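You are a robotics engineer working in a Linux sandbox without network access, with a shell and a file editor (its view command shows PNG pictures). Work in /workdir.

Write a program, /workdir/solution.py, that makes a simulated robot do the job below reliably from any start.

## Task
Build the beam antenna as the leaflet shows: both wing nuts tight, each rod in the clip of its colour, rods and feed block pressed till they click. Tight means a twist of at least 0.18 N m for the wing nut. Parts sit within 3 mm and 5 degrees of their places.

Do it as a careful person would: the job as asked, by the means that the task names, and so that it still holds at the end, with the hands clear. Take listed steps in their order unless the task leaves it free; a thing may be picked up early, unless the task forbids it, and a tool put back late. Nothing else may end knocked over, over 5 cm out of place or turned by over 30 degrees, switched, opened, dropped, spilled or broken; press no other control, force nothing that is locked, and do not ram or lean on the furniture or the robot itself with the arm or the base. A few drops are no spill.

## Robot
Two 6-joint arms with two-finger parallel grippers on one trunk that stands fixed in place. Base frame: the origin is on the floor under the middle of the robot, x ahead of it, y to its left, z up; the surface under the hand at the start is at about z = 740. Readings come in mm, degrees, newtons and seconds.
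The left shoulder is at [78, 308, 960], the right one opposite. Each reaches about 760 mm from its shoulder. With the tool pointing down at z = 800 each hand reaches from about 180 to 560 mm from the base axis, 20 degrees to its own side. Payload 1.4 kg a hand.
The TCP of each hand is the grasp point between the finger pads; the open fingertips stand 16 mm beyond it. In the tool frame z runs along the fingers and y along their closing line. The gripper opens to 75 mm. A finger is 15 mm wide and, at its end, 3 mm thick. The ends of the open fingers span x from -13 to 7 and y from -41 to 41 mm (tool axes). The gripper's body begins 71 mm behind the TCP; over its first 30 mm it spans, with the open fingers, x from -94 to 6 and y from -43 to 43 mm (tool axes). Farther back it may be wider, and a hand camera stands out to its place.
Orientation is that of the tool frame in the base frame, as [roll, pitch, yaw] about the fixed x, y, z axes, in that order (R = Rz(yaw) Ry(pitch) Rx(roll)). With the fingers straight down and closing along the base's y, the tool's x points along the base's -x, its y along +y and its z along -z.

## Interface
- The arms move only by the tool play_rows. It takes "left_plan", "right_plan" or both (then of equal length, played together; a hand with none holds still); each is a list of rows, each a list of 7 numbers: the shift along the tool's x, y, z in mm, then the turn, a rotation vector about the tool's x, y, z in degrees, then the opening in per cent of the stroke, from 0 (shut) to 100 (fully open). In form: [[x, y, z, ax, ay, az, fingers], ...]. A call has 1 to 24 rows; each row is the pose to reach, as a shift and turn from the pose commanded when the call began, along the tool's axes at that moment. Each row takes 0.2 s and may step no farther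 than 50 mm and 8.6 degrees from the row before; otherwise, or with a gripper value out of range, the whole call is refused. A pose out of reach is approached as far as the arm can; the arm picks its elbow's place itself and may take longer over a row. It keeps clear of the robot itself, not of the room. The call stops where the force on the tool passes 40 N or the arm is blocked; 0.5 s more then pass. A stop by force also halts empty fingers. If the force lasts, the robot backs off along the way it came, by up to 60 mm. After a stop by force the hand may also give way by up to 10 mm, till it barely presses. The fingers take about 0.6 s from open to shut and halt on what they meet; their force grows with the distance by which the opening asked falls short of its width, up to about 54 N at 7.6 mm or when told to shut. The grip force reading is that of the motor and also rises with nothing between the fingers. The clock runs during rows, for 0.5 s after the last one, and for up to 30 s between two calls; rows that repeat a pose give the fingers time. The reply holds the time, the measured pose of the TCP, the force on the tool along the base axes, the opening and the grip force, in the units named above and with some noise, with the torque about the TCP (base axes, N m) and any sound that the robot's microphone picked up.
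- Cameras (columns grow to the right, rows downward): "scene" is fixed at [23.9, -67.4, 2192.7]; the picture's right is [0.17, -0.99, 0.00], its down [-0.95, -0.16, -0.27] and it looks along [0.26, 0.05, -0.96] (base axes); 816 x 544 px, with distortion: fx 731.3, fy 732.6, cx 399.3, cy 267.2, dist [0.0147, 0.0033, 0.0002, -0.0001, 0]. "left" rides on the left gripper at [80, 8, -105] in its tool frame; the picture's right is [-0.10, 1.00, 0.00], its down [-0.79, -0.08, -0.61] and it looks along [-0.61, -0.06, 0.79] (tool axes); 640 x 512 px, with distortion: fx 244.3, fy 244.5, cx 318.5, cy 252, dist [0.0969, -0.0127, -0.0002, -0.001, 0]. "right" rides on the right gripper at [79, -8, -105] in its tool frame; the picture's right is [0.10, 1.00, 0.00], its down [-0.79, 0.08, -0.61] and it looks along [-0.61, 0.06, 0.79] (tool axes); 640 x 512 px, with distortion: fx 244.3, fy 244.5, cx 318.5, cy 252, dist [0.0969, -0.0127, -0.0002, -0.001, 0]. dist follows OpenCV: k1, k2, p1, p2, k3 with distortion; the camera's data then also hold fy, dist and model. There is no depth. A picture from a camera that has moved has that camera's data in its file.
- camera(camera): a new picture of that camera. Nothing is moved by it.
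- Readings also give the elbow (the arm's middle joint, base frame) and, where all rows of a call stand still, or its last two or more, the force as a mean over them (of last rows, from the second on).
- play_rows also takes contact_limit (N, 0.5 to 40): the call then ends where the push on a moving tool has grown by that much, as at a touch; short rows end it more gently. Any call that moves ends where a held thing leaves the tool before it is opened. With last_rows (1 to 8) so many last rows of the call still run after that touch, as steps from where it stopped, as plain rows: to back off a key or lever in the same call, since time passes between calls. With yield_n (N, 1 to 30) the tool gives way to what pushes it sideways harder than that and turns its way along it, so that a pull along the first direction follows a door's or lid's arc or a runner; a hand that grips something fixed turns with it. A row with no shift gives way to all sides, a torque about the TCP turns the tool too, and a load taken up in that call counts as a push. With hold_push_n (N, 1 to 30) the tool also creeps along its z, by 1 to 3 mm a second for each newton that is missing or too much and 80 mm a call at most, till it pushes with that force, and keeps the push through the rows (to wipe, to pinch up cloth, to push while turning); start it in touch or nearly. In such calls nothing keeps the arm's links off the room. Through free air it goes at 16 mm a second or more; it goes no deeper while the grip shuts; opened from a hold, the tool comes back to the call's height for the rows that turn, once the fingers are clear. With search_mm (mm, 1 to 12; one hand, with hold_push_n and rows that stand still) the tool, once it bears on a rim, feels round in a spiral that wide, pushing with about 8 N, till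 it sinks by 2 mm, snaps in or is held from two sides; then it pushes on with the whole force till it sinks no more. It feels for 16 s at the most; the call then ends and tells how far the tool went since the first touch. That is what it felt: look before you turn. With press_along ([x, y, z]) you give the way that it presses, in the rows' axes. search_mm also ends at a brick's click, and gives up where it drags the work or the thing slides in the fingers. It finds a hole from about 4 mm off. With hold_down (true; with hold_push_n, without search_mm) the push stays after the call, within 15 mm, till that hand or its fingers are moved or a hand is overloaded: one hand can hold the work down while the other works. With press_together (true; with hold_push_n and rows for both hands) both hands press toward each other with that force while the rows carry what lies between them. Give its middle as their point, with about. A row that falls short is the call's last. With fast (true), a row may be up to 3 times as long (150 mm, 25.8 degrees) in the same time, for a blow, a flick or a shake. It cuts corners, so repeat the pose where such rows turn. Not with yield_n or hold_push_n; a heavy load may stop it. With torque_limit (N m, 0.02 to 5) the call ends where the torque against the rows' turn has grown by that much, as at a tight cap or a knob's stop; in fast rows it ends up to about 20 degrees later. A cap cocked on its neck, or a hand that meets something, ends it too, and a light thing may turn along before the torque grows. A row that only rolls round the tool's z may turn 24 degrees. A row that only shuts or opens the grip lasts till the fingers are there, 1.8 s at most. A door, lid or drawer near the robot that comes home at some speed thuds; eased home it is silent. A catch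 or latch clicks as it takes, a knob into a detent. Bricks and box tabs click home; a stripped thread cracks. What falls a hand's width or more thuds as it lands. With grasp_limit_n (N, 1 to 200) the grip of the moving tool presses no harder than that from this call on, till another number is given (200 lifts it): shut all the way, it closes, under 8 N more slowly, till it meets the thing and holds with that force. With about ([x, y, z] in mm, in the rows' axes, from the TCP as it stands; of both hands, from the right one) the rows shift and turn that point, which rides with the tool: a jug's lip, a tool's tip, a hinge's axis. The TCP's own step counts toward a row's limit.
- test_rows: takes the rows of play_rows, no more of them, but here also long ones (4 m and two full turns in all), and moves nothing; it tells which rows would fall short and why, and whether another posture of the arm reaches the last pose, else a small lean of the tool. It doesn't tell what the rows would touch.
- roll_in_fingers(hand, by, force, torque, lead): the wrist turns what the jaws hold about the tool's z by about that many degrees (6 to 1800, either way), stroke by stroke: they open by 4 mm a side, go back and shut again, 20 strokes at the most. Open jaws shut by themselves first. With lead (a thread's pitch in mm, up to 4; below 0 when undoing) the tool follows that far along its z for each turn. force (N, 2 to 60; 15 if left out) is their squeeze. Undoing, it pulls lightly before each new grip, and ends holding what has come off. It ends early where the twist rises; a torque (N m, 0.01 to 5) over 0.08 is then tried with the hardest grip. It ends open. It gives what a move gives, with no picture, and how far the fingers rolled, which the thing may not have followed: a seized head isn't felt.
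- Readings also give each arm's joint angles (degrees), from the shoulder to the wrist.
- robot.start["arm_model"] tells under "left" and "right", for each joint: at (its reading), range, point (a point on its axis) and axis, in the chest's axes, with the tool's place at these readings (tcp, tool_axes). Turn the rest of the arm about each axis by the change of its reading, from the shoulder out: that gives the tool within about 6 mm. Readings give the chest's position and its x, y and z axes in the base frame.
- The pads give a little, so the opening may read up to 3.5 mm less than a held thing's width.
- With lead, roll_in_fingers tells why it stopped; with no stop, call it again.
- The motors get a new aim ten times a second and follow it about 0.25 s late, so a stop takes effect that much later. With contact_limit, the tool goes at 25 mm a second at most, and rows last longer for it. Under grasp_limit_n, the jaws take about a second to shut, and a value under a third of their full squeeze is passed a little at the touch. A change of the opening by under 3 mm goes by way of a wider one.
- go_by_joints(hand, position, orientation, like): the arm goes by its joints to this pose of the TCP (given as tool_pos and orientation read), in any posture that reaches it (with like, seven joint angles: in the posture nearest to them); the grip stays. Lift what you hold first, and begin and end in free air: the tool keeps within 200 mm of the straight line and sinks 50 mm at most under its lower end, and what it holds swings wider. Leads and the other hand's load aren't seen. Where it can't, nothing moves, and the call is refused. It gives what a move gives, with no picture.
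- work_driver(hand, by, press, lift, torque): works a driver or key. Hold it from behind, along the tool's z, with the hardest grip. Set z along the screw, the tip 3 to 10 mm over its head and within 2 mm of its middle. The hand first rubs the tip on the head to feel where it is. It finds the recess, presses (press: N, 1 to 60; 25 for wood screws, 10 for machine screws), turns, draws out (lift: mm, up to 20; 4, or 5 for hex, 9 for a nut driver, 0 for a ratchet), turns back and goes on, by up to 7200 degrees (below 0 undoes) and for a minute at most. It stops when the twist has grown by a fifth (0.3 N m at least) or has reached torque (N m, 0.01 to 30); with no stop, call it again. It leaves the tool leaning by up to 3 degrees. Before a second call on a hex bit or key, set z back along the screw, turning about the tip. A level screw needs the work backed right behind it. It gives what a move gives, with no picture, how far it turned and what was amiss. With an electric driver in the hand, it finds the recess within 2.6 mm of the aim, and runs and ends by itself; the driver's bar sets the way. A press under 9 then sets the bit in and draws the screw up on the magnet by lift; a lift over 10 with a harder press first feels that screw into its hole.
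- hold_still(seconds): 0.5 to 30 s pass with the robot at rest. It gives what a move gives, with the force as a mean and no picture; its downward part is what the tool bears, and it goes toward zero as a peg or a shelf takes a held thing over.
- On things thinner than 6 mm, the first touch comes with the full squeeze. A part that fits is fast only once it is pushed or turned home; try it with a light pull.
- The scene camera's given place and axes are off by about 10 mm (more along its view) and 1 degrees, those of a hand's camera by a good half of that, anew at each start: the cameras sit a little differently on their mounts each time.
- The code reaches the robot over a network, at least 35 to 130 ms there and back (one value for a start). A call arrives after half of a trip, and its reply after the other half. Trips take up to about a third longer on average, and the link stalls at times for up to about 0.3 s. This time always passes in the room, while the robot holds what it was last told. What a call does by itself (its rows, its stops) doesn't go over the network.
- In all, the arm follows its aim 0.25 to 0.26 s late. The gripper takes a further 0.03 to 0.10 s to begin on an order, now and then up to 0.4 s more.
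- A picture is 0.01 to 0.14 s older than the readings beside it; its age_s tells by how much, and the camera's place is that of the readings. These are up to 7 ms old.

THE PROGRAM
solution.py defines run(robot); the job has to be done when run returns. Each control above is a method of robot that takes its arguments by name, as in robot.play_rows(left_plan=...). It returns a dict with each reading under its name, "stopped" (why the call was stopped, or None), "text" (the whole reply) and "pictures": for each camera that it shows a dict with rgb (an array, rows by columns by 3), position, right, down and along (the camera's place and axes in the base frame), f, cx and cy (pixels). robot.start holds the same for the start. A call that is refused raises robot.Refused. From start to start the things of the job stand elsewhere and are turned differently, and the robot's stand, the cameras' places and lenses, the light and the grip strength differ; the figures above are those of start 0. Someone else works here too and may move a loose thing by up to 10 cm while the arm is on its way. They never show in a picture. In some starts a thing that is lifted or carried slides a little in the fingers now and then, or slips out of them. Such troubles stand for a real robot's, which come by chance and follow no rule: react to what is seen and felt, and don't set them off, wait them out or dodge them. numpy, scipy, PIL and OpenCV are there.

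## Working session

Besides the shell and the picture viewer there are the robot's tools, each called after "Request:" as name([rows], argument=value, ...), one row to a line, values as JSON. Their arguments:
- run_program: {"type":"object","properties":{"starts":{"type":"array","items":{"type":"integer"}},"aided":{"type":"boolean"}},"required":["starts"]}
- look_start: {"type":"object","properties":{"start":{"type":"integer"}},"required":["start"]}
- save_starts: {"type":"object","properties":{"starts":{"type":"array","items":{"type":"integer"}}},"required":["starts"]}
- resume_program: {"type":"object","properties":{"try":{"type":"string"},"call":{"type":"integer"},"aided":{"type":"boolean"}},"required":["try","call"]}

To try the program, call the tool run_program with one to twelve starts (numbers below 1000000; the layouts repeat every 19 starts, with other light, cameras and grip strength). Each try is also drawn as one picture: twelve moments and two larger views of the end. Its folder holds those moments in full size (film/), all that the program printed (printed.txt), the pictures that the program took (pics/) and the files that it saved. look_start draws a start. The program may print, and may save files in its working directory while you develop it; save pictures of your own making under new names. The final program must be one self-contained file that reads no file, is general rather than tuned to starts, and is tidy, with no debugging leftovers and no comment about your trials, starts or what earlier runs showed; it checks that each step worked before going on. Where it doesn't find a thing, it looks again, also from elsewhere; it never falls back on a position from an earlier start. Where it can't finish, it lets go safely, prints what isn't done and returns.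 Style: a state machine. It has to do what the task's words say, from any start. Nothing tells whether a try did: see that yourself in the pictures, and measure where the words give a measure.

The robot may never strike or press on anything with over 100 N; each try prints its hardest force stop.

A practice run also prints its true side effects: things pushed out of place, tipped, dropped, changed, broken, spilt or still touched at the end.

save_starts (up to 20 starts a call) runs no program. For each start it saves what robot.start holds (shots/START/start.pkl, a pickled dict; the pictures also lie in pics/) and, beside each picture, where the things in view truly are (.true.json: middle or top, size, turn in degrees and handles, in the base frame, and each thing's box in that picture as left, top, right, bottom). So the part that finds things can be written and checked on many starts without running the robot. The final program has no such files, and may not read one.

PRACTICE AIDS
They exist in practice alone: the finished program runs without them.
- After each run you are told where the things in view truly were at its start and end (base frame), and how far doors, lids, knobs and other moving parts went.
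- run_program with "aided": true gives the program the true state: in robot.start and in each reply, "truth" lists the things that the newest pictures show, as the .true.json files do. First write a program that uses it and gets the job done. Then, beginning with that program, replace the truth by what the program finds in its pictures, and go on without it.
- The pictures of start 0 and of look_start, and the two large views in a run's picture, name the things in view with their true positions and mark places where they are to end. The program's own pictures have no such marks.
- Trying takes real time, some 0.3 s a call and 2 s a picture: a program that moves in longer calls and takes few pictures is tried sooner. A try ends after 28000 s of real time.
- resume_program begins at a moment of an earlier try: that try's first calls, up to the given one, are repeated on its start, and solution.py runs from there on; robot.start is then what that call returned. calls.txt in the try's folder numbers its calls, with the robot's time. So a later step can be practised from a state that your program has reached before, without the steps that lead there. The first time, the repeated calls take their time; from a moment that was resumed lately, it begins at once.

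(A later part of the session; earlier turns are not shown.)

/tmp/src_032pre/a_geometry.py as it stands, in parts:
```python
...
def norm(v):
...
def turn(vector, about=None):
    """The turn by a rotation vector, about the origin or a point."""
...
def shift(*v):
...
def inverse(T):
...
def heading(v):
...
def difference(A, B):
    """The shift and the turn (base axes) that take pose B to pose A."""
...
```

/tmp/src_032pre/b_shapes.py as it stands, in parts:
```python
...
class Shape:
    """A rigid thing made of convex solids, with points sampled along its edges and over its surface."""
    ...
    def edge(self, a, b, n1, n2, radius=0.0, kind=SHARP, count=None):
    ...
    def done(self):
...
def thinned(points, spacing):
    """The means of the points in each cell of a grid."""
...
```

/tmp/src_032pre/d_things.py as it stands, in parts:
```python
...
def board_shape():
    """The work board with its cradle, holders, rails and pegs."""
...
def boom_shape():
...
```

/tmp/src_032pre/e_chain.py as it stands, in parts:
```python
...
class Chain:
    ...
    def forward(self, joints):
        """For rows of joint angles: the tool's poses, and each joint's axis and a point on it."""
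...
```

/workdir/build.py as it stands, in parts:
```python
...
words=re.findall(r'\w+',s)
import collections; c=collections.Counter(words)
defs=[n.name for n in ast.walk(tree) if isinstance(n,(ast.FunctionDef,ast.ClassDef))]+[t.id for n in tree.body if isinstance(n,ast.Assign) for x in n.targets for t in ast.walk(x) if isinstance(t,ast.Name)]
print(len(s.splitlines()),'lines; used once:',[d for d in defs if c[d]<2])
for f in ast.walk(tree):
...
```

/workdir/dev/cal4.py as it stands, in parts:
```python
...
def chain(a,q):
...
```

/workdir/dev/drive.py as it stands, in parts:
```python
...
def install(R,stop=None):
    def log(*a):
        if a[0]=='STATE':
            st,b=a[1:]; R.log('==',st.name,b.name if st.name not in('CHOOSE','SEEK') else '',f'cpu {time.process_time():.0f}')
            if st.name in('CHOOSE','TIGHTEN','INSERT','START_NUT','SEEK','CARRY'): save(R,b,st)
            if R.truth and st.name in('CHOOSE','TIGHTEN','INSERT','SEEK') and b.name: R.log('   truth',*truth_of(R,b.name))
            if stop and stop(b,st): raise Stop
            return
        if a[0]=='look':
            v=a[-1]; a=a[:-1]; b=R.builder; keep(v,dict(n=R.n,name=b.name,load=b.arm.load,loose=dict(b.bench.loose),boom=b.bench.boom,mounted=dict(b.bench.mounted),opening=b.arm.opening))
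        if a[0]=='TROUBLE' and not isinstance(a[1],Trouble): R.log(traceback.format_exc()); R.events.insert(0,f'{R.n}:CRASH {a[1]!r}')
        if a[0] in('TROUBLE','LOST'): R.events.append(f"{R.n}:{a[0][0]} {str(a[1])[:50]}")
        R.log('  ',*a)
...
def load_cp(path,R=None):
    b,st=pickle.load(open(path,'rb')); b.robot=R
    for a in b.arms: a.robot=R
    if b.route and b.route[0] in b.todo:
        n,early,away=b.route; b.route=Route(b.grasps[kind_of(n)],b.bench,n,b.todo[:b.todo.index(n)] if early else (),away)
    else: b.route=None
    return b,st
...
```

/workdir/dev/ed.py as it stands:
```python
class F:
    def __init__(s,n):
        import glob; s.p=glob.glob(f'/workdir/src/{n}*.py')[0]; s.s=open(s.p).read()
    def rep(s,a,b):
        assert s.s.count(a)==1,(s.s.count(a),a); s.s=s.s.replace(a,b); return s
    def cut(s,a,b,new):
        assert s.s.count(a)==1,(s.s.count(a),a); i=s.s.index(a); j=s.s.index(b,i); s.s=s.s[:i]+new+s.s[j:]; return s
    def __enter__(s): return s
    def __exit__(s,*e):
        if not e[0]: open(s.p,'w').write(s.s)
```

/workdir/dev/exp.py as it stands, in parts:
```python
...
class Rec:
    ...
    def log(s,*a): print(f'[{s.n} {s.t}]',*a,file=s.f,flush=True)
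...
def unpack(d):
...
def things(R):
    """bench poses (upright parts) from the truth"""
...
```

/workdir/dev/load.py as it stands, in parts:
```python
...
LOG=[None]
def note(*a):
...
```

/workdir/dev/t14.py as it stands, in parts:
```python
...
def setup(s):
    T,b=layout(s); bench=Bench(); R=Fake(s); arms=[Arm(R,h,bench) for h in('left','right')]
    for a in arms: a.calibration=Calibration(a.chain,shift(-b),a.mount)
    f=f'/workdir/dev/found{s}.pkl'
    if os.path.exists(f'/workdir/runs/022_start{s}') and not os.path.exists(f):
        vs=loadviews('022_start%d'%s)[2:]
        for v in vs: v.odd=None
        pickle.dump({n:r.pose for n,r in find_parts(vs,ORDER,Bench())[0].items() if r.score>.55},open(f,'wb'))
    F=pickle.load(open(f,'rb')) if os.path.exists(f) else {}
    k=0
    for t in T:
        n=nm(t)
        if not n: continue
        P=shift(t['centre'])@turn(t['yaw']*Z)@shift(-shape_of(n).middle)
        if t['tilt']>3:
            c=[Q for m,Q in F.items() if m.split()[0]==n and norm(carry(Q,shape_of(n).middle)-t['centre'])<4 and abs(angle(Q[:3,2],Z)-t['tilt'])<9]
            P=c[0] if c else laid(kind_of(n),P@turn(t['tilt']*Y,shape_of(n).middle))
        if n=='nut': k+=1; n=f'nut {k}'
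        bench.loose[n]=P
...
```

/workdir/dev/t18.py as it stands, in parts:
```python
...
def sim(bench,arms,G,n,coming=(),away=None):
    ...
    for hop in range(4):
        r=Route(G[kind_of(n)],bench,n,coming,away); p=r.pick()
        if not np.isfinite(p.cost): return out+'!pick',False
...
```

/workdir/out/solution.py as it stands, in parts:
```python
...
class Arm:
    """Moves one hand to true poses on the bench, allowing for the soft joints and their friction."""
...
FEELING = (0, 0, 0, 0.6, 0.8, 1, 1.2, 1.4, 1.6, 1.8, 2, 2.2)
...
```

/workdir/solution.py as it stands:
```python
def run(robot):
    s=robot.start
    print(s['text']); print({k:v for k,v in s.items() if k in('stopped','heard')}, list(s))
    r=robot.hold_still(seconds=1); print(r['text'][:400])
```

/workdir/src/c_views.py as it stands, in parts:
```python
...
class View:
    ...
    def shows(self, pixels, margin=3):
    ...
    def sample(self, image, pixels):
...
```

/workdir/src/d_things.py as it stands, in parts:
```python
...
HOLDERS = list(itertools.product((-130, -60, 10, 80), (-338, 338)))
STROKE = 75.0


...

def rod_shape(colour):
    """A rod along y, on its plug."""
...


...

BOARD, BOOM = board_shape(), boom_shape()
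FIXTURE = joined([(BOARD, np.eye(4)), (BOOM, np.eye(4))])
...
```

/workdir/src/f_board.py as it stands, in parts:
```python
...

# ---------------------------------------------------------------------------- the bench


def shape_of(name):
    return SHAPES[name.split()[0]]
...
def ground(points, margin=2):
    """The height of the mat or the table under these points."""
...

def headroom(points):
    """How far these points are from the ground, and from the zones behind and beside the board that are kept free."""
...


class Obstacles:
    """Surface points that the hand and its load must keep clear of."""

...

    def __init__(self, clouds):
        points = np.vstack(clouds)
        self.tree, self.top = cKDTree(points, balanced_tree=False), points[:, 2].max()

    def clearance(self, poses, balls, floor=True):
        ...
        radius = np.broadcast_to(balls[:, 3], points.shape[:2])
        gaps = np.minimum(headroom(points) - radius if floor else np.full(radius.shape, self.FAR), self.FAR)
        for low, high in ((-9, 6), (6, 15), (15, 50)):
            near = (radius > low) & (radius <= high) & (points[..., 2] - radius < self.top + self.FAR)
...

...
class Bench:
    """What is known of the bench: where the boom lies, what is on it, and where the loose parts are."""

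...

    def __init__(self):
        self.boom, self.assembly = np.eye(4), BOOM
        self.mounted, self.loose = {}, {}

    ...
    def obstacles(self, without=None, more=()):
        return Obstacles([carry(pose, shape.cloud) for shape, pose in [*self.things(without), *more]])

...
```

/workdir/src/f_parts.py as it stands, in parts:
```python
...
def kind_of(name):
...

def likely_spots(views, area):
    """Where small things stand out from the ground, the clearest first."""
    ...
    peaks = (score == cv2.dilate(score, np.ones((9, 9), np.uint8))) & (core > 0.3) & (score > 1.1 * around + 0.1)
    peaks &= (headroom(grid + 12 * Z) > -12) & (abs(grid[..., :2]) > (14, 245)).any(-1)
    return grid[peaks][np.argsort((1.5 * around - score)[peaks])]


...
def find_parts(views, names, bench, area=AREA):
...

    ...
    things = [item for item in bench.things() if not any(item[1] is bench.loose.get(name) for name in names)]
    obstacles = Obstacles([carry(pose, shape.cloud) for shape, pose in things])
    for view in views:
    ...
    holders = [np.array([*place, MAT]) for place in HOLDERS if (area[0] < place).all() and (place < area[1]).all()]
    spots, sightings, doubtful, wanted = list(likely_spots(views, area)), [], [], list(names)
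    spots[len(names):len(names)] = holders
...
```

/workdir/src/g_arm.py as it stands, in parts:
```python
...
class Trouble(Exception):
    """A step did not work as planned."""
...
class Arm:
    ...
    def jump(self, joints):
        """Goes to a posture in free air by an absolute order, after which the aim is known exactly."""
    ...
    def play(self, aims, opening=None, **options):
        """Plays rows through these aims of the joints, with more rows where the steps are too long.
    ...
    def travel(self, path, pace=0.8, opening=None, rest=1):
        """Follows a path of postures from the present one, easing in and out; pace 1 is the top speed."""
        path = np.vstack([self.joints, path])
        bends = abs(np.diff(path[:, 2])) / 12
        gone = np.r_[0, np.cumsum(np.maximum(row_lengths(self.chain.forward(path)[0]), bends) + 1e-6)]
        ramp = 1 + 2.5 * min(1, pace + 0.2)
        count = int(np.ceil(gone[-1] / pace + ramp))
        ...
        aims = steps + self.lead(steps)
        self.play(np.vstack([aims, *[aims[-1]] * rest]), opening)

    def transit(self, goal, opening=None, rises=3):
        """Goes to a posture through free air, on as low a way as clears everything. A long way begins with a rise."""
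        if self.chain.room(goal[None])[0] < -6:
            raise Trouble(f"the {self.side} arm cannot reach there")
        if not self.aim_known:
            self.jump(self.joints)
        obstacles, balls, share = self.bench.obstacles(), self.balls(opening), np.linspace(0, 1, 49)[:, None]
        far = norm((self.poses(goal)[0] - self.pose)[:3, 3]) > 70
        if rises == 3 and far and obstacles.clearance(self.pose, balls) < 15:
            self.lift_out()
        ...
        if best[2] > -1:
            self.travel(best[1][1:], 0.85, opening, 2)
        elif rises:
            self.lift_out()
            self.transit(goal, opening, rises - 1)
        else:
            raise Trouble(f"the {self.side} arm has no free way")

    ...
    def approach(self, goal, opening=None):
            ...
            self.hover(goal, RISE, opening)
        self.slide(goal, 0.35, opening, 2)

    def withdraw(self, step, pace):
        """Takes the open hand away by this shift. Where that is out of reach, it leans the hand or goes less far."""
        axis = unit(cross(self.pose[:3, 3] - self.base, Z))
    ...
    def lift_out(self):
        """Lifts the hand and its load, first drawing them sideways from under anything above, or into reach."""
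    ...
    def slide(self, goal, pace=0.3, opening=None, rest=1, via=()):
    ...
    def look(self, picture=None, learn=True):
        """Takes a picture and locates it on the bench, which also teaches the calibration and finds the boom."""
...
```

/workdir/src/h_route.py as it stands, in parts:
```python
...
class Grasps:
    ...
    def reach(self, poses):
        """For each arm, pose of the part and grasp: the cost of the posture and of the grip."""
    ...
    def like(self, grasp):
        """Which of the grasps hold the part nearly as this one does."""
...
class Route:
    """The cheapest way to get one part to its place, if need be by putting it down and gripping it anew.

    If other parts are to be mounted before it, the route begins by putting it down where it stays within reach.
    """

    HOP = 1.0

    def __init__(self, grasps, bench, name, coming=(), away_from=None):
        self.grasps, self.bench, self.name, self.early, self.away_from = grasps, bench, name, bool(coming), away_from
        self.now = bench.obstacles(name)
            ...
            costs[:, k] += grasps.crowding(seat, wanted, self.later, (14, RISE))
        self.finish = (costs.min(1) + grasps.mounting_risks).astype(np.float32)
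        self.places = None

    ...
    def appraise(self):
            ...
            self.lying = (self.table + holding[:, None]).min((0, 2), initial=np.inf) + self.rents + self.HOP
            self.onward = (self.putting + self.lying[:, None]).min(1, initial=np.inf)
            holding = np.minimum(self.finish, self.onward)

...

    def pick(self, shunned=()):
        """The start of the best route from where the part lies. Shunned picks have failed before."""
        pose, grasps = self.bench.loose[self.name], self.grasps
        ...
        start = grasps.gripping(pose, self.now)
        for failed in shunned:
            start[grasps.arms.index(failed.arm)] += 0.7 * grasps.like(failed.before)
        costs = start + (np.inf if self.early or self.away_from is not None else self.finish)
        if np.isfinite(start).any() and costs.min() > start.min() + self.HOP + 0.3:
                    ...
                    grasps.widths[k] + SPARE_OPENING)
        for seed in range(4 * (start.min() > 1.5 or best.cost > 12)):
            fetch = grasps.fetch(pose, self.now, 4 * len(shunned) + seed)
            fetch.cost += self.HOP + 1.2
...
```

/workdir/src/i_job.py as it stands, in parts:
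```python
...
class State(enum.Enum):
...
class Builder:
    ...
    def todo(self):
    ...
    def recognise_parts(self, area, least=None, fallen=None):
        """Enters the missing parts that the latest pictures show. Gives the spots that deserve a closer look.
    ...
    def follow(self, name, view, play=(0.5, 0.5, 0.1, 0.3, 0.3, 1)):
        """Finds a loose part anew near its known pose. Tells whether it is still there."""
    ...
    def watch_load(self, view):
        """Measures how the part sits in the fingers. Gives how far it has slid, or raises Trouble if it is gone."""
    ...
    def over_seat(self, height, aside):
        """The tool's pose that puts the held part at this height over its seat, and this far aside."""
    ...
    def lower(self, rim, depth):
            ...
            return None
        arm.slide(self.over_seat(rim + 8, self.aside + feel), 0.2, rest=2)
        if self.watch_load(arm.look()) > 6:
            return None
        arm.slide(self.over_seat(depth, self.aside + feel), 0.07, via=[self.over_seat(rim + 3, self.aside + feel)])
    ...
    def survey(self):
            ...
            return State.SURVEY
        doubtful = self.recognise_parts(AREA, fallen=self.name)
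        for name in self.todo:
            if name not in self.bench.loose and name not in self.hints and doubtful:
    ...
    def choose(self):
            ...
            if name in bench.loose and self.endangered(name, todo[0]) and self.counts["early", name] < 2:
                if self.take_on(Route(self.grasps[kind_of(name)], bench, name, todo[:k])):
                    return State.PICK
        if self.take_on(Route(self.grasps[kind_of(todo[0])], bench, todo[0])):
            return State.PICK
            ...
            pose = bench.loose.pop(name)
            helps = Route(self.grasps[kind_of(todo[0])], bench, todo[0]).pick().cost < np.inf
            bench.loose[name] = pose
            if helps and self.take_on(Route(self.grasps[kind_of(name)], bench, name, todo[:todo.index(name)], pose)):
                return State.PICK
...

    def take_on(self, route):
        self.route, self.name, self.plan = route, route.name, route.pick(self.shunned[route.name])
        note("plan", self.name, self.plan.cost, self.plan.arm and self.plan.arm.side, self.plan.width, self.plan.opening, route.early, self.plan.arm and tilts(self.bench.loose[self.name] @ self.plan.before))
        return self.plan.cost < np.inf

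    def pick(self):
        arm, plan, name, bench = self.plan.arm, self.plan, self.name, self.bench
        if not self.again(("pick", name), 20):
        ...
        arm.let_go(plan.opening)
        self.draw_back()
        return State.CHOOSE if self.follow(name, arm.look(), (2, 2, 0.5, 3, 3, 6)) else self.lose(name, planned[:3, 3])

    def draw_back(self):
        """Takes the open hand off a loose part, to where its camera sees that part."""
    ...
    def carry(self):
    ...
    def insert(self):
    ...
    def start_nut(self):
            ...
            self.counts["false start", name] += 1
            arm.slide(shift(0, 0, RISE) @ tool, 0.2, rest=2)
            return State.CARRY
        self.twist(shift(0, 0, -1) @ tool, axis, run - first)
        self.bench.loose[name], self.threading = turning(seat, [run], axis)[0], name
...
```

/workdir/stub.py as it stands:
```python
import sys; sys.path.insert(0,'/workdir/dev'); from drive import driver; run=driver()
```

```bash
cd /workdir/dev; cp -r ../src /tmp/src_035pre; python - <<'E'
from ed import F
with F('d_things') as f:
    f.rep('''STROKE = 75.0
''','''LEAFLET_WIDTH, LEAFLET_LENGTH, LEAFLET_LEAN = 420.0, 297.0, 30.0
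STROKE = 75.0
''')
    f.rep('''def rod_shape(colour):''','''def leaflet_shape():
    """The card of the leaflet, upright on the middle of its lower edge."""
    shape = Shape(6)
    shape.box((0, -LEAFLET_WIDTH / 2, 0), (1, LEAFLET_WIDTH / 2, LEAFLET_LENGTH))
    return shape.done()


def rod_shape(colour):''')
    f.rep('BOARD, BOOM = board_shape(), boom_shape()','BOARD, BOOM, LEAFLET = board_shape(), boom_shape(), leaflet_shape()')
with F('f_board') as f:
    f.rep('''

# ---------------------------------------------------------------------------- the bench
''','''

def leaflet_pose(x, y, yaw):
    return shift(x, y, TABLE + 5) @ turn(yaw * Z) @ turn(LEAFLET_LEAN * Y)


def find_leaflet(views):
    """The pose of the leaflet, a pale card that leans on its stand behind the mat, or None."""
    random, rim = np.random.default_rng(0), thinned(LEAFLET.point + [9, 0, 0], 30) - [9, 0, 0]
    inward = (LEAFLET.middle - rim) / (LEAFLET.hull.max(0) - LEAFLET.middle) * [0, 1, 1]
    blues = [np.log(view.tones[..., 2] + np.float32(8)) for view in views]
    mean, scatter = np.array([MAT_HIGH[0] + 40, 0, 0]), np.diag([25.0, 55, 6]) ** 2
    for width in np.geomspace(30, 3, 12):
        places, contrast = random.multivariate_normal(mean, scatter, 200), np.zeros(200)
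        points = np.array([carry(leaflet_pose(*place), [rim + width * inward, rim - width * inward])
                           for place in places])
        for view, blue in zip(views, blues):
            pixels = view.pixels(points)
            shown = view.shows(pixels.reshape(-1, 2)).reshape(pixels.shape[:-1]).all(1)
            tones = view.sample(blue, pixels)[..., 0]
            contrast += (np.clip(tones[:, 0] - tones[:, 1], -0.3, 0.3) * shown).sum(1)
        best = places[np.argsort(-contrast)[:30]]
        mean, scatter = best.mean(0), 0.3 * scatter + 0.8 * np.cov(best.T)
    pose, found, _ = fit(LEAFLET, leaflet_pose(*mean), views, [5, 5, 0.5, 0.1, 0.3, 2], (8, 5, 3, 2), [(BOARD, np.eye(4))])
    note("leaflet", found, pose[:3, 3], heading(pose[:3, 1]) - 90)
    return pose if found > 0.6 else None


# ---------------------------------------------------------------------------- the bench
''')
    f.cut('def headroom(points):','class Obstacles:','''def headroom(points, leaflet):
    """How far these points are from the ground, from the leaflet and from the laundry to the left of the board.

    While the leaflet's pose is not known, all the room behind the mat where it may stand is kept free.
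    """
    known, y, z = leaflet is not None, points[..., 1], points[..., 2]
    card = carry(inverse(leaflet if known else leaflet_pose(MAT_HIGH[0] + 10, 0, 0)), points)
    aside = abs(card[..., 1]) - LEAFLET_WIDTH / 2 - (5 if known else 80)
    behind = np.maximum.reduce([-card[..., 0] - 2, aside, z - TABLE - 0.9 * LEAFLET_LENGTH])
    beside = np.maximum.reduce([456 - y, 0.7 * (z - 822 - (y - 456)), z - 875])
    return np.minimum.reduce([z - ground(points), behind, beside])


''')
    f.rep('''    def __init__(self, clouds):
        points = np.vstack(clouds)
        self.tree, self.top = cKDTree(points, balanced_tree=False), points[:, 2].max()
''','''    def __init__(self, clouds, leaflet=None):
        points = np.vstack(clouds)
        self.tree, self.top, self.leaflet = cKDTree(points, balanced_tree=False), points[:, 2].max(), leaflet
''')
    f.rep('''        gaps = np.minimum(headroom(points) - radius if floor else np.full(radius.shape, self.FAR), self.FAR)
''','''        gaps = np.minimum(headroom(points, self.leaflet) - radius, self.FAR) if floor else self.FAR + 0 * radius
''')
    f.rep('''    """What is known of the bench: where the boom lies, what is on it, and where the loose parts are."""''',
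          '''    """What is known of the bench: where the boom lies, what is on it, and where loose parts and the leaflet are."""''')
    f.rep('''        self.boom, self.assembly = np.eye(4), BOOM
''','''        self.boom, self.assembly, self.leaflet = np.eye(4), BOOM, None
''')
    f.rep('''        return Obstacles([carry(pose, shape.cloud) for shape, pose in [*self.things(without), *more]])''',
          '''        return Obstacles([carry(pose, shape.cloud) for shape, pose in [*self.things(without), *more]], self.leaflet)''')
with F('f_parts') as f:
    f.rep('def likely_spots(views, area):','def likely_spots(views, area, leaflet):')
    f.rep('headroom(grid + 12 * Z) > -12','headroom(grid + 12 * Z, leaflet) > -12')
    f.rep('''    spots, sightings, doubtful, wanted = list(likely_spots(views, area)), [], [], list(names)''','''    spots, sightings, doubtful, wanted = list(likely_spots(views, area, bench.leaflet)), [], [], list(names)''')
    f.rep('''    obstacles = Obstacles([carry(pose, shape.cloud) for shape, pose in things])''','''    obstacles = Obstacles([carry(pose, shape.cloud) for shape, pose in things], bench.leaflet)''')
E
grep -n "obstacles\.\|clearance" ../src/f_parts.py; cat t8.py
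cat > t58.py <<'E'
from exp import *
S=pickle.load(open('/workdir/dev/surveys.pkl','rb')); out={}
LOG[0]=lambda *a: print(*a,end=' ')
for run in list(S):
    V=[unpack(d) for d in S[run]][2:]; V=[v for v in V if v.found>.52]
    t=time.time(); L=int(run.split('start')[1])%19; print(run,L,end=' '); P=find_leaflet(V); print(round(time.time()-t,1)); out[L]=P
pickle.dump(out,open('leaflets.pkl','wb'))
E
python t58.py
```

```text
223:    touch = min(pose[2, 3] - laid(kind, pose)[2, 3], obstacles.tree.query(inside, distance_upper_bound=20)[0].min())
from t6 import *
NAMES=['bracket','nut 1','nut 2','feed',*CLIPS]
for s in map(int,sys.argv[1:]):
    vs=loadviews('022_start%d'%s)[2:]; T=[t for t in layout(s)[0] if nm(t)]; t0=time.time()
    for v in vs: v.odd=None
    bench=pickle.load(open(f'cp_survey{s}.pkl','rb'))[2]['bench']
    found,left=find_parts(vs,NAMES,bench); out=[]
    for n in NAMES:
        r=found.get(n)
        if r is None: out.append(n+':MISS'); continue
        d,t=min(((norm(carry(r.pose,shape_of(n).middle)-t['centre']),t['tilt']) for t in T if nm(t)==r.name))
        if not r.sure or d>1.7 or abs(t-angle(r.pose[:3,2],Z))>4: out.append(f"{n}:{r.score:.2f}/{r.margin:.2f} d{d:.1f} t{t:.0f}/{angle(r.pose[:3,2],Z):.0f}")
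    print(s,round(time.time()-t0),len(left),' | '.join(out),flush=True)
026_start38 0 leaflet 0.9 [193.8   30.4  745.13] 1.48 0.4
026_start39 1 leaflet 0.89 [187.47 -64.01 744.84] -7.05 0.4
026_start40 2 leaflet 0.88 [190.72 -10.98 744.8 ] -2.43 0.4
026_start41 3 leaflet 0.9 [193.49  50.7  745.45] -4.14 0.3
026_start42 4 leaflet 0.89 [195.99   8.09 744.91] -4.3 0.4
026_start43 5 leaflet 0.84 [188.4  -11.43 745.29] 5.56 0.4
026_start44 6 leaflet 0.91 [191.19  25.21 744.91] -3.35 0.4
026_start45 7 leaflet 0.91 [168.66 -26.44 744.82] 1.42 0.4
026_start46 8 leaflet 0.9 [197.78  42.74 745.28] -7.36 0.4
026_start47 9 leaflet 0.91 [194.99   7.2  745.22] 2.07 0.4
029_start48 10 leaflet 0.9 [200.95  31.47 745.11] -5.65 0.4
029_start49 11 leaflet 0.91 [190.42  20.06 745.19] -3.77 0.4
029_start50 12 leaflet 0.9 [169.88   4.24 744.85] -0.86 0.3
029_start51 13 leaflet 0.91 [180.06  -2.7  744.6 ] -6.06 0.4
029_start52 14 leaflet 0.87 [191.63 -13.71 744.97] -6.21 0.5
029_start53 15 leaflet 0.9 [183.24 -33.85 744.98] 1.97 0.4
029_start54 16 leaflet 0.92 [173.79 -16.39 744.82] -1.25 0.4
029_start55 17 leaflet 0.82 [156.11 -73.83 745.16] -0.24 0.4
029_start56 18 leaflet 0.88 [183.9   26.31 744.95] -8.14 0.4
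029_start57 0 leaflet 0.91 [193.71  30.24 745.22] 1.45 0.4
030_start58 1 leaflet 0.88 [187.46 -63.96 745.1 ] -7.11 0.4
030_start59 2 leaflet 0.87 [190.44 -10.97 745.18] -2.35 0.4
030_start60 3 leaflet 0.89 [193.74  50.75 745.29] -4.2 0.4
030_start61 4 leaflet 0.88 [195.8    8.08 744.98] -4.31 0.5
030_start62 5 leaflet 0.87 [188.7  -11.34 745.11] 5.46 0.4
030_start63 6 leaflet 0.89 [191.11  25.54 744.87] -3.34 0.4
030_start64 7 leaflet 0.9 [168.69 -26.46 744.84] 1.43 0.4
030_start65 8 leaflet 0.91 [197.6   42.44 745.49] -7.33 0.4
030_start66 9 leaflet 0.9 [195.08   7.22 744.89] 2.02 0.4
030_start67 10 leaflet 0.91 [200.9   31.59 745.1 ] -5.67 0.4
```

```bash
cd /workdir/dev; python - <<'E'
from ed import F
with F('f_board') as f:
    f.rep('thinned(LEAFLET.point + [9, 0, 0], 30) - [9, 0, 0]','thinned(LEAFLET.point, 30)')
    f.rep('''    pose, found, _ = fit(LEAFLET, leaflet_pose(*mean), views, [5, 5, 0.5, 0.1, 0.3, 2], (8, 5, 3, 2), [(BOARD, np.eye(4))])
''','''    doubt, others = [5, 5, 0.5, 0.1, 0.3, 2], [(BOARD, np.eye(4))]
    pose, found, _ = fit(LEAFLET, leaflet_pose(*mean), views, doubt, (8, 5, 3, 2), others)
''')
with F('g_arm') as f:
    f.rep('''        """Follows a path of postures from the present one, easing in and out; pace 1 is the top speed."""
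''','''        """Follows a path of postures from the present one, easing in and out; pace 1 is the top speed.

        After a longer rest the arm must have arrived, or else its aim is no longer trusted.
        """
''')
    f.rep('''        self.play(np.vstack([aims, *[aims[-1]] * rest]), opening)
''','''        self.play(np.vstack([aims, *[aims[-1]] * rest]), opening)
        off = difference(*self.chain.forward([path[-1], self.joints])[0])
        if rest > 1 and (norm(off[:3]) > 6 or norm(off[3:]) > 2.5):
            self.aim_known = False
            note("ADRIFT", off, self.force)
''')
    f.rep('''        if not self.aim_known:
            self.jump(self.joints)
        obstacles, balls, share''','''        if not self.aim_known:
            with contextlib.suppress(self.robot.Refused):
                self.jump(self.joints)
            self.aim_known = True
        obstacles, balls, share''')
    f.rep('''            self.travel(best[1][1:], 0.85, opening, 2)
        elif rises:''','''            self.travel(best[1][1:], 0.85, opening, 2)
            if not self.aim_known and not rises:
                raise Trouble(f"the {self.side} arm is held up")
            if not self.aim_known:
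                self.transit(goal, opening, 0)
        elif rises:''')
    f.rep('''        self.slide(goal, 0.35, opening, 2)
''','''        self.slide(goal, 0.35, opening, 2)
        if not self.aim_known:
            raise Trouble(f"the {self.side} arm is held up")
''')
with F('a_geometry') as f:
    f.rep('import collections\n','import collections\nimport contextlib\n')
with F('h_route') as f:
    f.rep('''    If other parts are to be mounted before it, the route begins by putting it down where it stays within reach.
''','''    If other parts are to be mounted before it, the route begins by putting it down where it stays within reach.
    Shunned picks have failed before, so grasps like theirs cost more all along the route.
''')
    f.rep('''    def __init__(self, grasps, bench, name, coming=(), away_from=None):
''','''    def __init__(self, grasps, bench, name, shunned, coming=(), away_from=None):
''')
    f.rep('''        self.finish = (costs.min(1) + grasps.mounting_risks).astype(np.float32)
''','''        self.failures, self.distrust = len(shunned), np.zeros(costs[:, 0].shape, np.float32)
        for failed in shunned:
            self.distrust[grasps.arms.index(failed.arm)] += 0.7 * grasps.like(failed.before)
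        self.finish = (costs.min(1) + grasps.mounting_risks + self.distrust).astype(np.float32)
''')
    f.rep('''            self.onward = (self.putting + self.lying[:, None]).min(1, initial=np.inf)
''','''            self.onward = (self.putting + self.lying[:, None]).min(1, initial=np.inf) + self.distrust
''')
    f.rep('''    def pick(self, shunned=()):
        """The start of the best route from where the part lies. Shunned picks have failed before."""''','''    def pick(self):
        """The start of the best route from where the part lies."""''')
    f.rep('''        for failed in shunned:
            start[grasps.arms.index(failed.arm)] += 0.7 * grasps.like(failed.before)
        costs = start''','''        costs = start''')
    f.rep('''        for seed in range(4 * (start.min() > 1.5 or best.cost > 12)):
            fetch = grasps.fetch(pose, self.now, 4 * len(shunned) + seed)''','''        for seed in range(4 * ((start + self.distrust).min() > 1.5 or best.cost > 12)):
            fetch = grasps.fetch(pose, self.now, 4 * self.failures + seed)''')
with F('i_job') as f:
    f.rep('''                if self.take_on(Route(self.grasps[kind_of(name)], bench, name, todo[:k])):
                    return State.PICK
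        if self.take_on(Route(self.grasps[kind_of(todo[0])], bench, todo[0])):''','''                if self.take_on(name, todo[:k]):
                    return State.PICK
        if self.take_on(todo[0]):''')
    f.rep('''            helps = Route(self.grasps[kind_of(todo[0])], bench, todo[0]).pick().cost < np.inf
''','''            helps = self.take_on(todo[0])
''')
    f.rep('''            if helps and self.take_on(Route(self.grasps[kind_of(name)], bench, name, todo[:todo.index(name)], pose)):''','''            if helps and self.take_on(name, todo[:todo.index(name)], pose):''')
    f.rep('''    def take_on(self, route):
        self.route, self.name, self.plan = route, route.name, route.pick(self.shunned[route.name])
''','''    def take_on(self, name, coming=(), away_from=None):
        """Makes a part the one at hand and plans its route. Tells whether it can be picked up."""
        self.route = Route(self.grasps[kind_of(name)], self.bench, name, self.shunned[name], coming, away_from)
        self.name, self.plan = name, self.route.pick()
''')
    f.rep('''self.plan.opening, route.early,''','''self.plan.opening, self.route.early,''')
    f.rep('''        doubtful = self.recognise_parts(AREA, fallen=self.name)
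''','''        self.bench.leaflet = find_leaflet([view for view in self.views if view.found > 0.52])
        doubtful = self.recognise_parts(AREA, fallen=self.name)
''')
    f.rep('''        arm.slide(self.over_seat(rim + 8, self.aside + feel), 0.2, rest=2)
        if self.watch_load(arm.look()) > 6:
''','''        arm.slide(self.over_seat(rim + 8, self.aside + feel), 0.2, rest=2)
        if self.watch_load(arm.look()) > 6 or not arm.aim_known:
''')
    f.rep('''        self.draw_back()
        return State.CHOOSE if self.follow(name, arm.look(), (2, 2, 0.5, 3, 3, 6))''','''        self.draw_back()
        arm.aim_known = False
        return State.CHOOSE if self.follow(name, arm.look(), (2, 2, 0.5, 3, 3, 6))''')
    f.rep('''            arm.slide(shift(0, 0, RISE) @ tool, 0.2, rest=2)
            return State.CARRY''','''            arm.slide(shift(0, 0, RISE) @ tool, 0.2, rest=2)
            arm.aim_known = False
            return State.CARRY''')
E
cat t53.py; grep -n "tap" ../runs/030_start5*/log.txt | grep -i -A0 "xxx"; grep -h -A3 "== START_NUT" ../runs/030_start*/log.txt | grep tap | awk '{print}' | head -40
```

```text
from exp import *
import glob
rows=[]
for f in sorted(glob.glob('/workdir/runs/0[23]*/calls.pkl')):
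    run=f.split('/')[3]
    if run<'025': continue
    cmd={}; t=None
    for i,(name,k,r) in enumerate(pickle.load(open(f,'rb'))):
        if name=='camera': t=r.get('t',t); continue
        h=k.get('hand') or ('left' if 'left_plan' in k else 'right'); M=read_pose(r,h)
        if name=='go_by_joints':
            T=shift(k['position']); T[:3,:3]=Rotation.from_euler('xyz',k['orientation'],True).as_matrix(); cmd[h]=T
        elif name=='play_rows' and h in cmd:
            p=np.array(k[h+'_plan'][-1]); cmd[h]=cmd[h]@shift(p[:3])@turn(p[3:6])
            if r['stopped'] or 'out of reach' in r['text']: cmd={h:M}
            else: rows.append((run,i+1,h,'torque_limit' in k,len(k[h+'_plan']),r['t']-t,*difference(M,cmd[h])[:3],*r[h+'_wrist_force']))
        t=r.get('t',t)
pickle.dump(rows,open('/tmp/drift.pkl','wb'))
A=np.array([r[3:] for r in rows],float); tq=A[:,0]>0
print(len(A),tq.sum()); ex=A[:,2]-0.2*A[:,1]
print('extra time, torque calls',np.percentile(ex[tq],[0,5,50,95,99,100]))
for j in (3,4,5): print(np.percentile(A[:,j],[0,.1,1,50,99,99.9,100]),np.percentile(A[tq,j],[0,.1,1,50,99,99.9,100]))
# lasting offsets: median over 9 following calls
import itertools
for (run,h),g in itertools.groupby(sorted(rows,key=lambda r:(r[0],r[2],r[1])),key=lambda r:(r[0],r[2])):
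    g=list(g); B=np.array([r[6:9] for r in g])
    if len(B)<25: continue
    m=np.array([np.median(B[i:i+21],0) for i in range(len(B)-21)]); i=np.linalg.norm(m,axis=1).argmax()
    if norm(m[i])>5: print(run,h,g[i][1],m[i])
```

```bash
cd /workdir/dev; python - <<'E'
import glob,re,numpy as np
Z=[]
for f in sorted(glob.glob('/workdir/runs/0[23]*/log.txt')):
    if f.split('/')[3]<'026': continue
    L=open(f).read().splitlines(); st=None
    for i,l in enumerate(L):
        if '==' in l: st=l.split('==')[1].split()[0]
        if ' tap ' in l and st=='START_NUT':
            m=re.findall(r'\[([-\d\. e]+)\]',l); off=np.array(m[3].split(),float); Z.append(off[2])
print(len(Z),np.percentile(Z,[0,1,5,50,95,99,100]))
E
python - <<'E'
import sys; sys.path.insert(0,'/workdir/dev')
from ed import F
with F('g_arm') as f:
    f.rep('''        if not self.aim_known:
            with contextlib.suppress(self.robot.Refused):
                self.jump(self.joints)
            self.aim_known = True
        obstacles, balls, share''','''        self.renew_aim()
        obstacles, balls, share''')
    f.rep('''            self.lift_out()
        self.correction = np.eye(4)
''','''            self.lift_out()
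            self.renew_aim()
        self.correction = np.eye(4)
''')
    f.rep('''    def play(self, aims,''','''    def renew_aim(self):
        """Orders the present posture anew if the aim is in doubt. Where that is refused, the aim is taken as it is."""
        if not self.aim_known:
            with contextlib.suppress(self.robot.Refused):
                self.jump(self.joints)
            self.aim_known = True

    def play(self, aims,''')
with F('i_job') as f:
    f.rep('''        if norm(off[:2]) > 1.3 + FEELING[self.taps - 1] / 2 + 0.3 * self.counts["false start", name]:
''','''        if off[2] > 4 or norm(off[:2]) > 1.3 + FEELING[self.taps - 1] / 2 + 0.3 * self.counts["false start", name]:
''')
E
cd /workdir; python build.py
cd dev; sed -i 's/Route(G\[kind_of(n)\],bench,n,coming,away)/Route(G[kind_of(n)],bench,n,[],coming,away)/' t18.py
sed -i "s/b.route=Route(b.grasps\[kind_of(n)\],b.bench,n,b.todo/b.route=Route(b.grasps[kind_of(n)],b.bench,n,b.shunned[n],b.todo/" drive.py
sed -i "s/    T,b=layout(s); bench=Bench(); R=Fake(s)/    T,b=layout(s); bench=Bench(); bench.leaflet=pickle.load(open('\/workdir\/dev\/leaflets.pkl','rb'))[s%19]; R=Fake(s)/" t14.py
sed -i "s/if a\[0\] in('TROUBLE','LOST')/if a[0]=='ADRIFT': R.events.append(f'{R.n}:ADRIFT')\n        if a[0] in('TROUBLE','LOST')/" drive.py
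(python t18.py 17 1 13 2 5 7 10 12 6 9 > /tmp/a.txt 2>&1 &  python t18.py 0 3 4 8 11 14 15 16 18 > /tmp/b.txt 2>&1; wait); cat /tmp/a.txt /tmp/b.txt
```

```text
145 [-1.95   -1.85   -1.488  -0.59    0.52    1.5124  3.05  ]
2855 lines; used once: ['put_down', 'start_nut', 'tighten', 'inspect', 'recover']
long: []
17 11 [brown:0.8>inf 2.8r20/50e49@-94,-58 ] [feed:0.8>inf 2.3l20/40e64@-75,201 ] red:1.9r28/30e71>30e75 green:1.4l20/30e63@-173,-48 0.0r20/10e126>10e77 blue:2.8r28/50e53@-156,-266 0.0r20/10e124>10e76
1 12 [brown:inf>inf 3.3lF6/46e51@-142,-83 ] black:1.6l20/0e75@-173,194 0.6r20/30e97>30e52 red:2.7r28/51e101>40e56 orange:1.2l20/0e105@-173,194 0.2r20/20e81>20e70 green:1.6l20/10e49@-173,194 0.2r20/20e81>20e75 blue:2.0r28/20e119>20e51
13 11 [brown:0.7>inf 2.7l20/40e54@-105,233 ] nut 2:1.8r32/40e60@-175,-84 0.2l32/20e94>20e70 white:1.3r20/0e105@-175,-94 0.2l20/20e83>20e61 yellow:2.4r28/30e57@-156,-266 0.4r20/30e132>30e63 green:2.1l28/10e59@-154,-72 0.4r20/30e86>30e74
2 15 [orange:3.6>3.6 3.8lF6/30e49@-133,10s ] nut 1:1.6r32/20e69@-173,194 0.2l32/20e101>20e61 brown:2.2l28/20e69@-173,194 0.4r20/10e91>10e67 orange:2.4r28/50e122>40e70 yellow:2.3r28/30e47>30e74
5 11 nut 1:1.0r32/0e59@-175,-84 0.0l32/0e70>0e79 black:1.7l28/20e61>20e88 feed:1.1r20/10e141@-175,-84 0.0l20/10e88>10e72 green:1.0l20/0e94@-154,-72 0.0r20/0e109>0e68
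7 14 black:4.1l28/2e99@-133,10s 2.5r28/50e134@-95,-24 0.0l20/10e72>10e75 brown:4.8l28/22e65@-166,-82s 3.0r28/40e139>50e96 yellow:1.9r28/30e72>30e94 green:1.0l20/0e93@-165,14 0.0r20/0e102>0e74
10 23 [nut 1:inf>inf 4.3rF9/16e112@-60,-28s ] white:4.7r28/32e52@-136,-111s 2.5l28/50e127@-62,-62 0.0l20/10e65>10e75 feed:1.2r30/10e69@-146,80 0.0l20/10e120>10e72 brown:4.6l28/2e130@-135,-18s 2.9l28/50e142@-87,268 0.4l20/10e123>10e65 yellow:4.7r28/19e126@-165,-89s 2.3r28/50e146>40e100
12 11 [nut 2:3.5>3.5 3.0lF3/32e59@-125,225 ] black:2.8l28/40e64>40e67 brown:1.7l20/20e55@-173,194 0.5r20/10e76>10e58 green:1.6l20/10e106@-173,194 0.0r20/10e76>10e77
6 13 red:2.5r28/49e65@-156,-266 0.0l20/10e77>10e72 orange:5.8l28/31e97@-136,-176s 2.5r28/50e111@-156,-266 0.0l20/10e77>10e66
9 20 [nut 1:2.8>2.8 3.1lF3/33e55@-124,-69 ] black:4.2l28/15e118@-142,-72s 2.5r28/50e145@-95,-24 0.0l20/10e72>10e63 brown:1.2l20/40e45>40e94 red:2.2r28/40e72>40e65 orange:4.1l28/1e126@-142,-72s 2.4r28/50e145>40e82 [blue:0.2>inf 1.4r20/30e65@-156,-266 ] green:1.5l20/20e61@-177,-56 0.0r20/10e104>10e65
0 8 yellow:1.9r28/30e74>30e94 green:1.1l20/10e61@-116,16 0.0r20/0e85>0e74
3 11 nut 1:1.4r32/20e128@-153,66 0.0l32/0e83>0e84 white:1.2r20/40e44>40e101 [blue:0.0>inf 1.0r20/0e116@42,-259 ] green:1.0l20/10e76@-116,16 0.0r20/0e98>0e78
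4 12 [nut 1:inf>inf 4.1lF3/34e46@-66,47 ] [green:0.0>inf 1.2l20/0e70@-177,63 ] brown:1.6l20/50e46>50e81 [blue:0.0>inf 1.2r20/0e65@-154,-72 ] orange:2.0l28/0e100@-173,194 0.4r20/30e67>30e74 yellow:2.6r28/40e51>40e54
8 10 nut 2:2.1l12/30e81>30e97 white:2.3r28/10e131@-68,-51 0.0r20/10e112>10e71 red:1.9r28/30e65>30e94 green:2.4r28/51e63>40e81 blue:4.0r28/1e91@-135,-255s 2.4r28/50e141>40e70
11 7 yellow:1.4r20/50e48>50e139 green:1.1l20/10e60@-116,16 0.0r20/0e98>0e78
14 9 [feed:0.5>2.2 2.5r20/50e62@-64,-17 ] brown:3.0l28/40e59@-74,-43 0.7r20/40e97>40e71 red:0.8r20/30e48>30e64 [blue:0.6>2.0 2.4r28/40e67@-156,-266 ]
15 14 nut 1:1.1l32/40e46>40e115 nut 2:3.2l32/0e129@-179,-5s 1.3l32/40e69>50e122 brown:2.2l28/40e71>40e64 yellow:2.6rF6/19e75@-142,-72s 2.3r28/50e150>40e81 green:2.5l28/49e120@-143,-1 0.0r20/10e95>10e72
16 12 [nut 2:inf>inf 3.2rF3/42e59@-125,225 ] [brown:inf>inf 3.1lF6/39e51@-175,303 ] [orange:0.1>inf 1.3l20/10e57@-153,206 ] black:1.7l20/10e69@-154,67 0.6r20/30e118>30e52 green:1.6l20/10e49@-173,194 0.2r20/20e81>20e75
18 11 nut 1:2.2r12/12e131@-146,80 0.2l32/20e88>20e65 [green:1.0>inf 3.1l28/40e58@-177,63 ] white:2.4r28/30e68@-166,-82 0.4l20/30e81>30e59 orange:1.4l20/0e119@-173,194 0.4r20/30e67>30e74
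```

```bash
cd /workdir; cp stub.py solution.py
```

```text
(no output)
```

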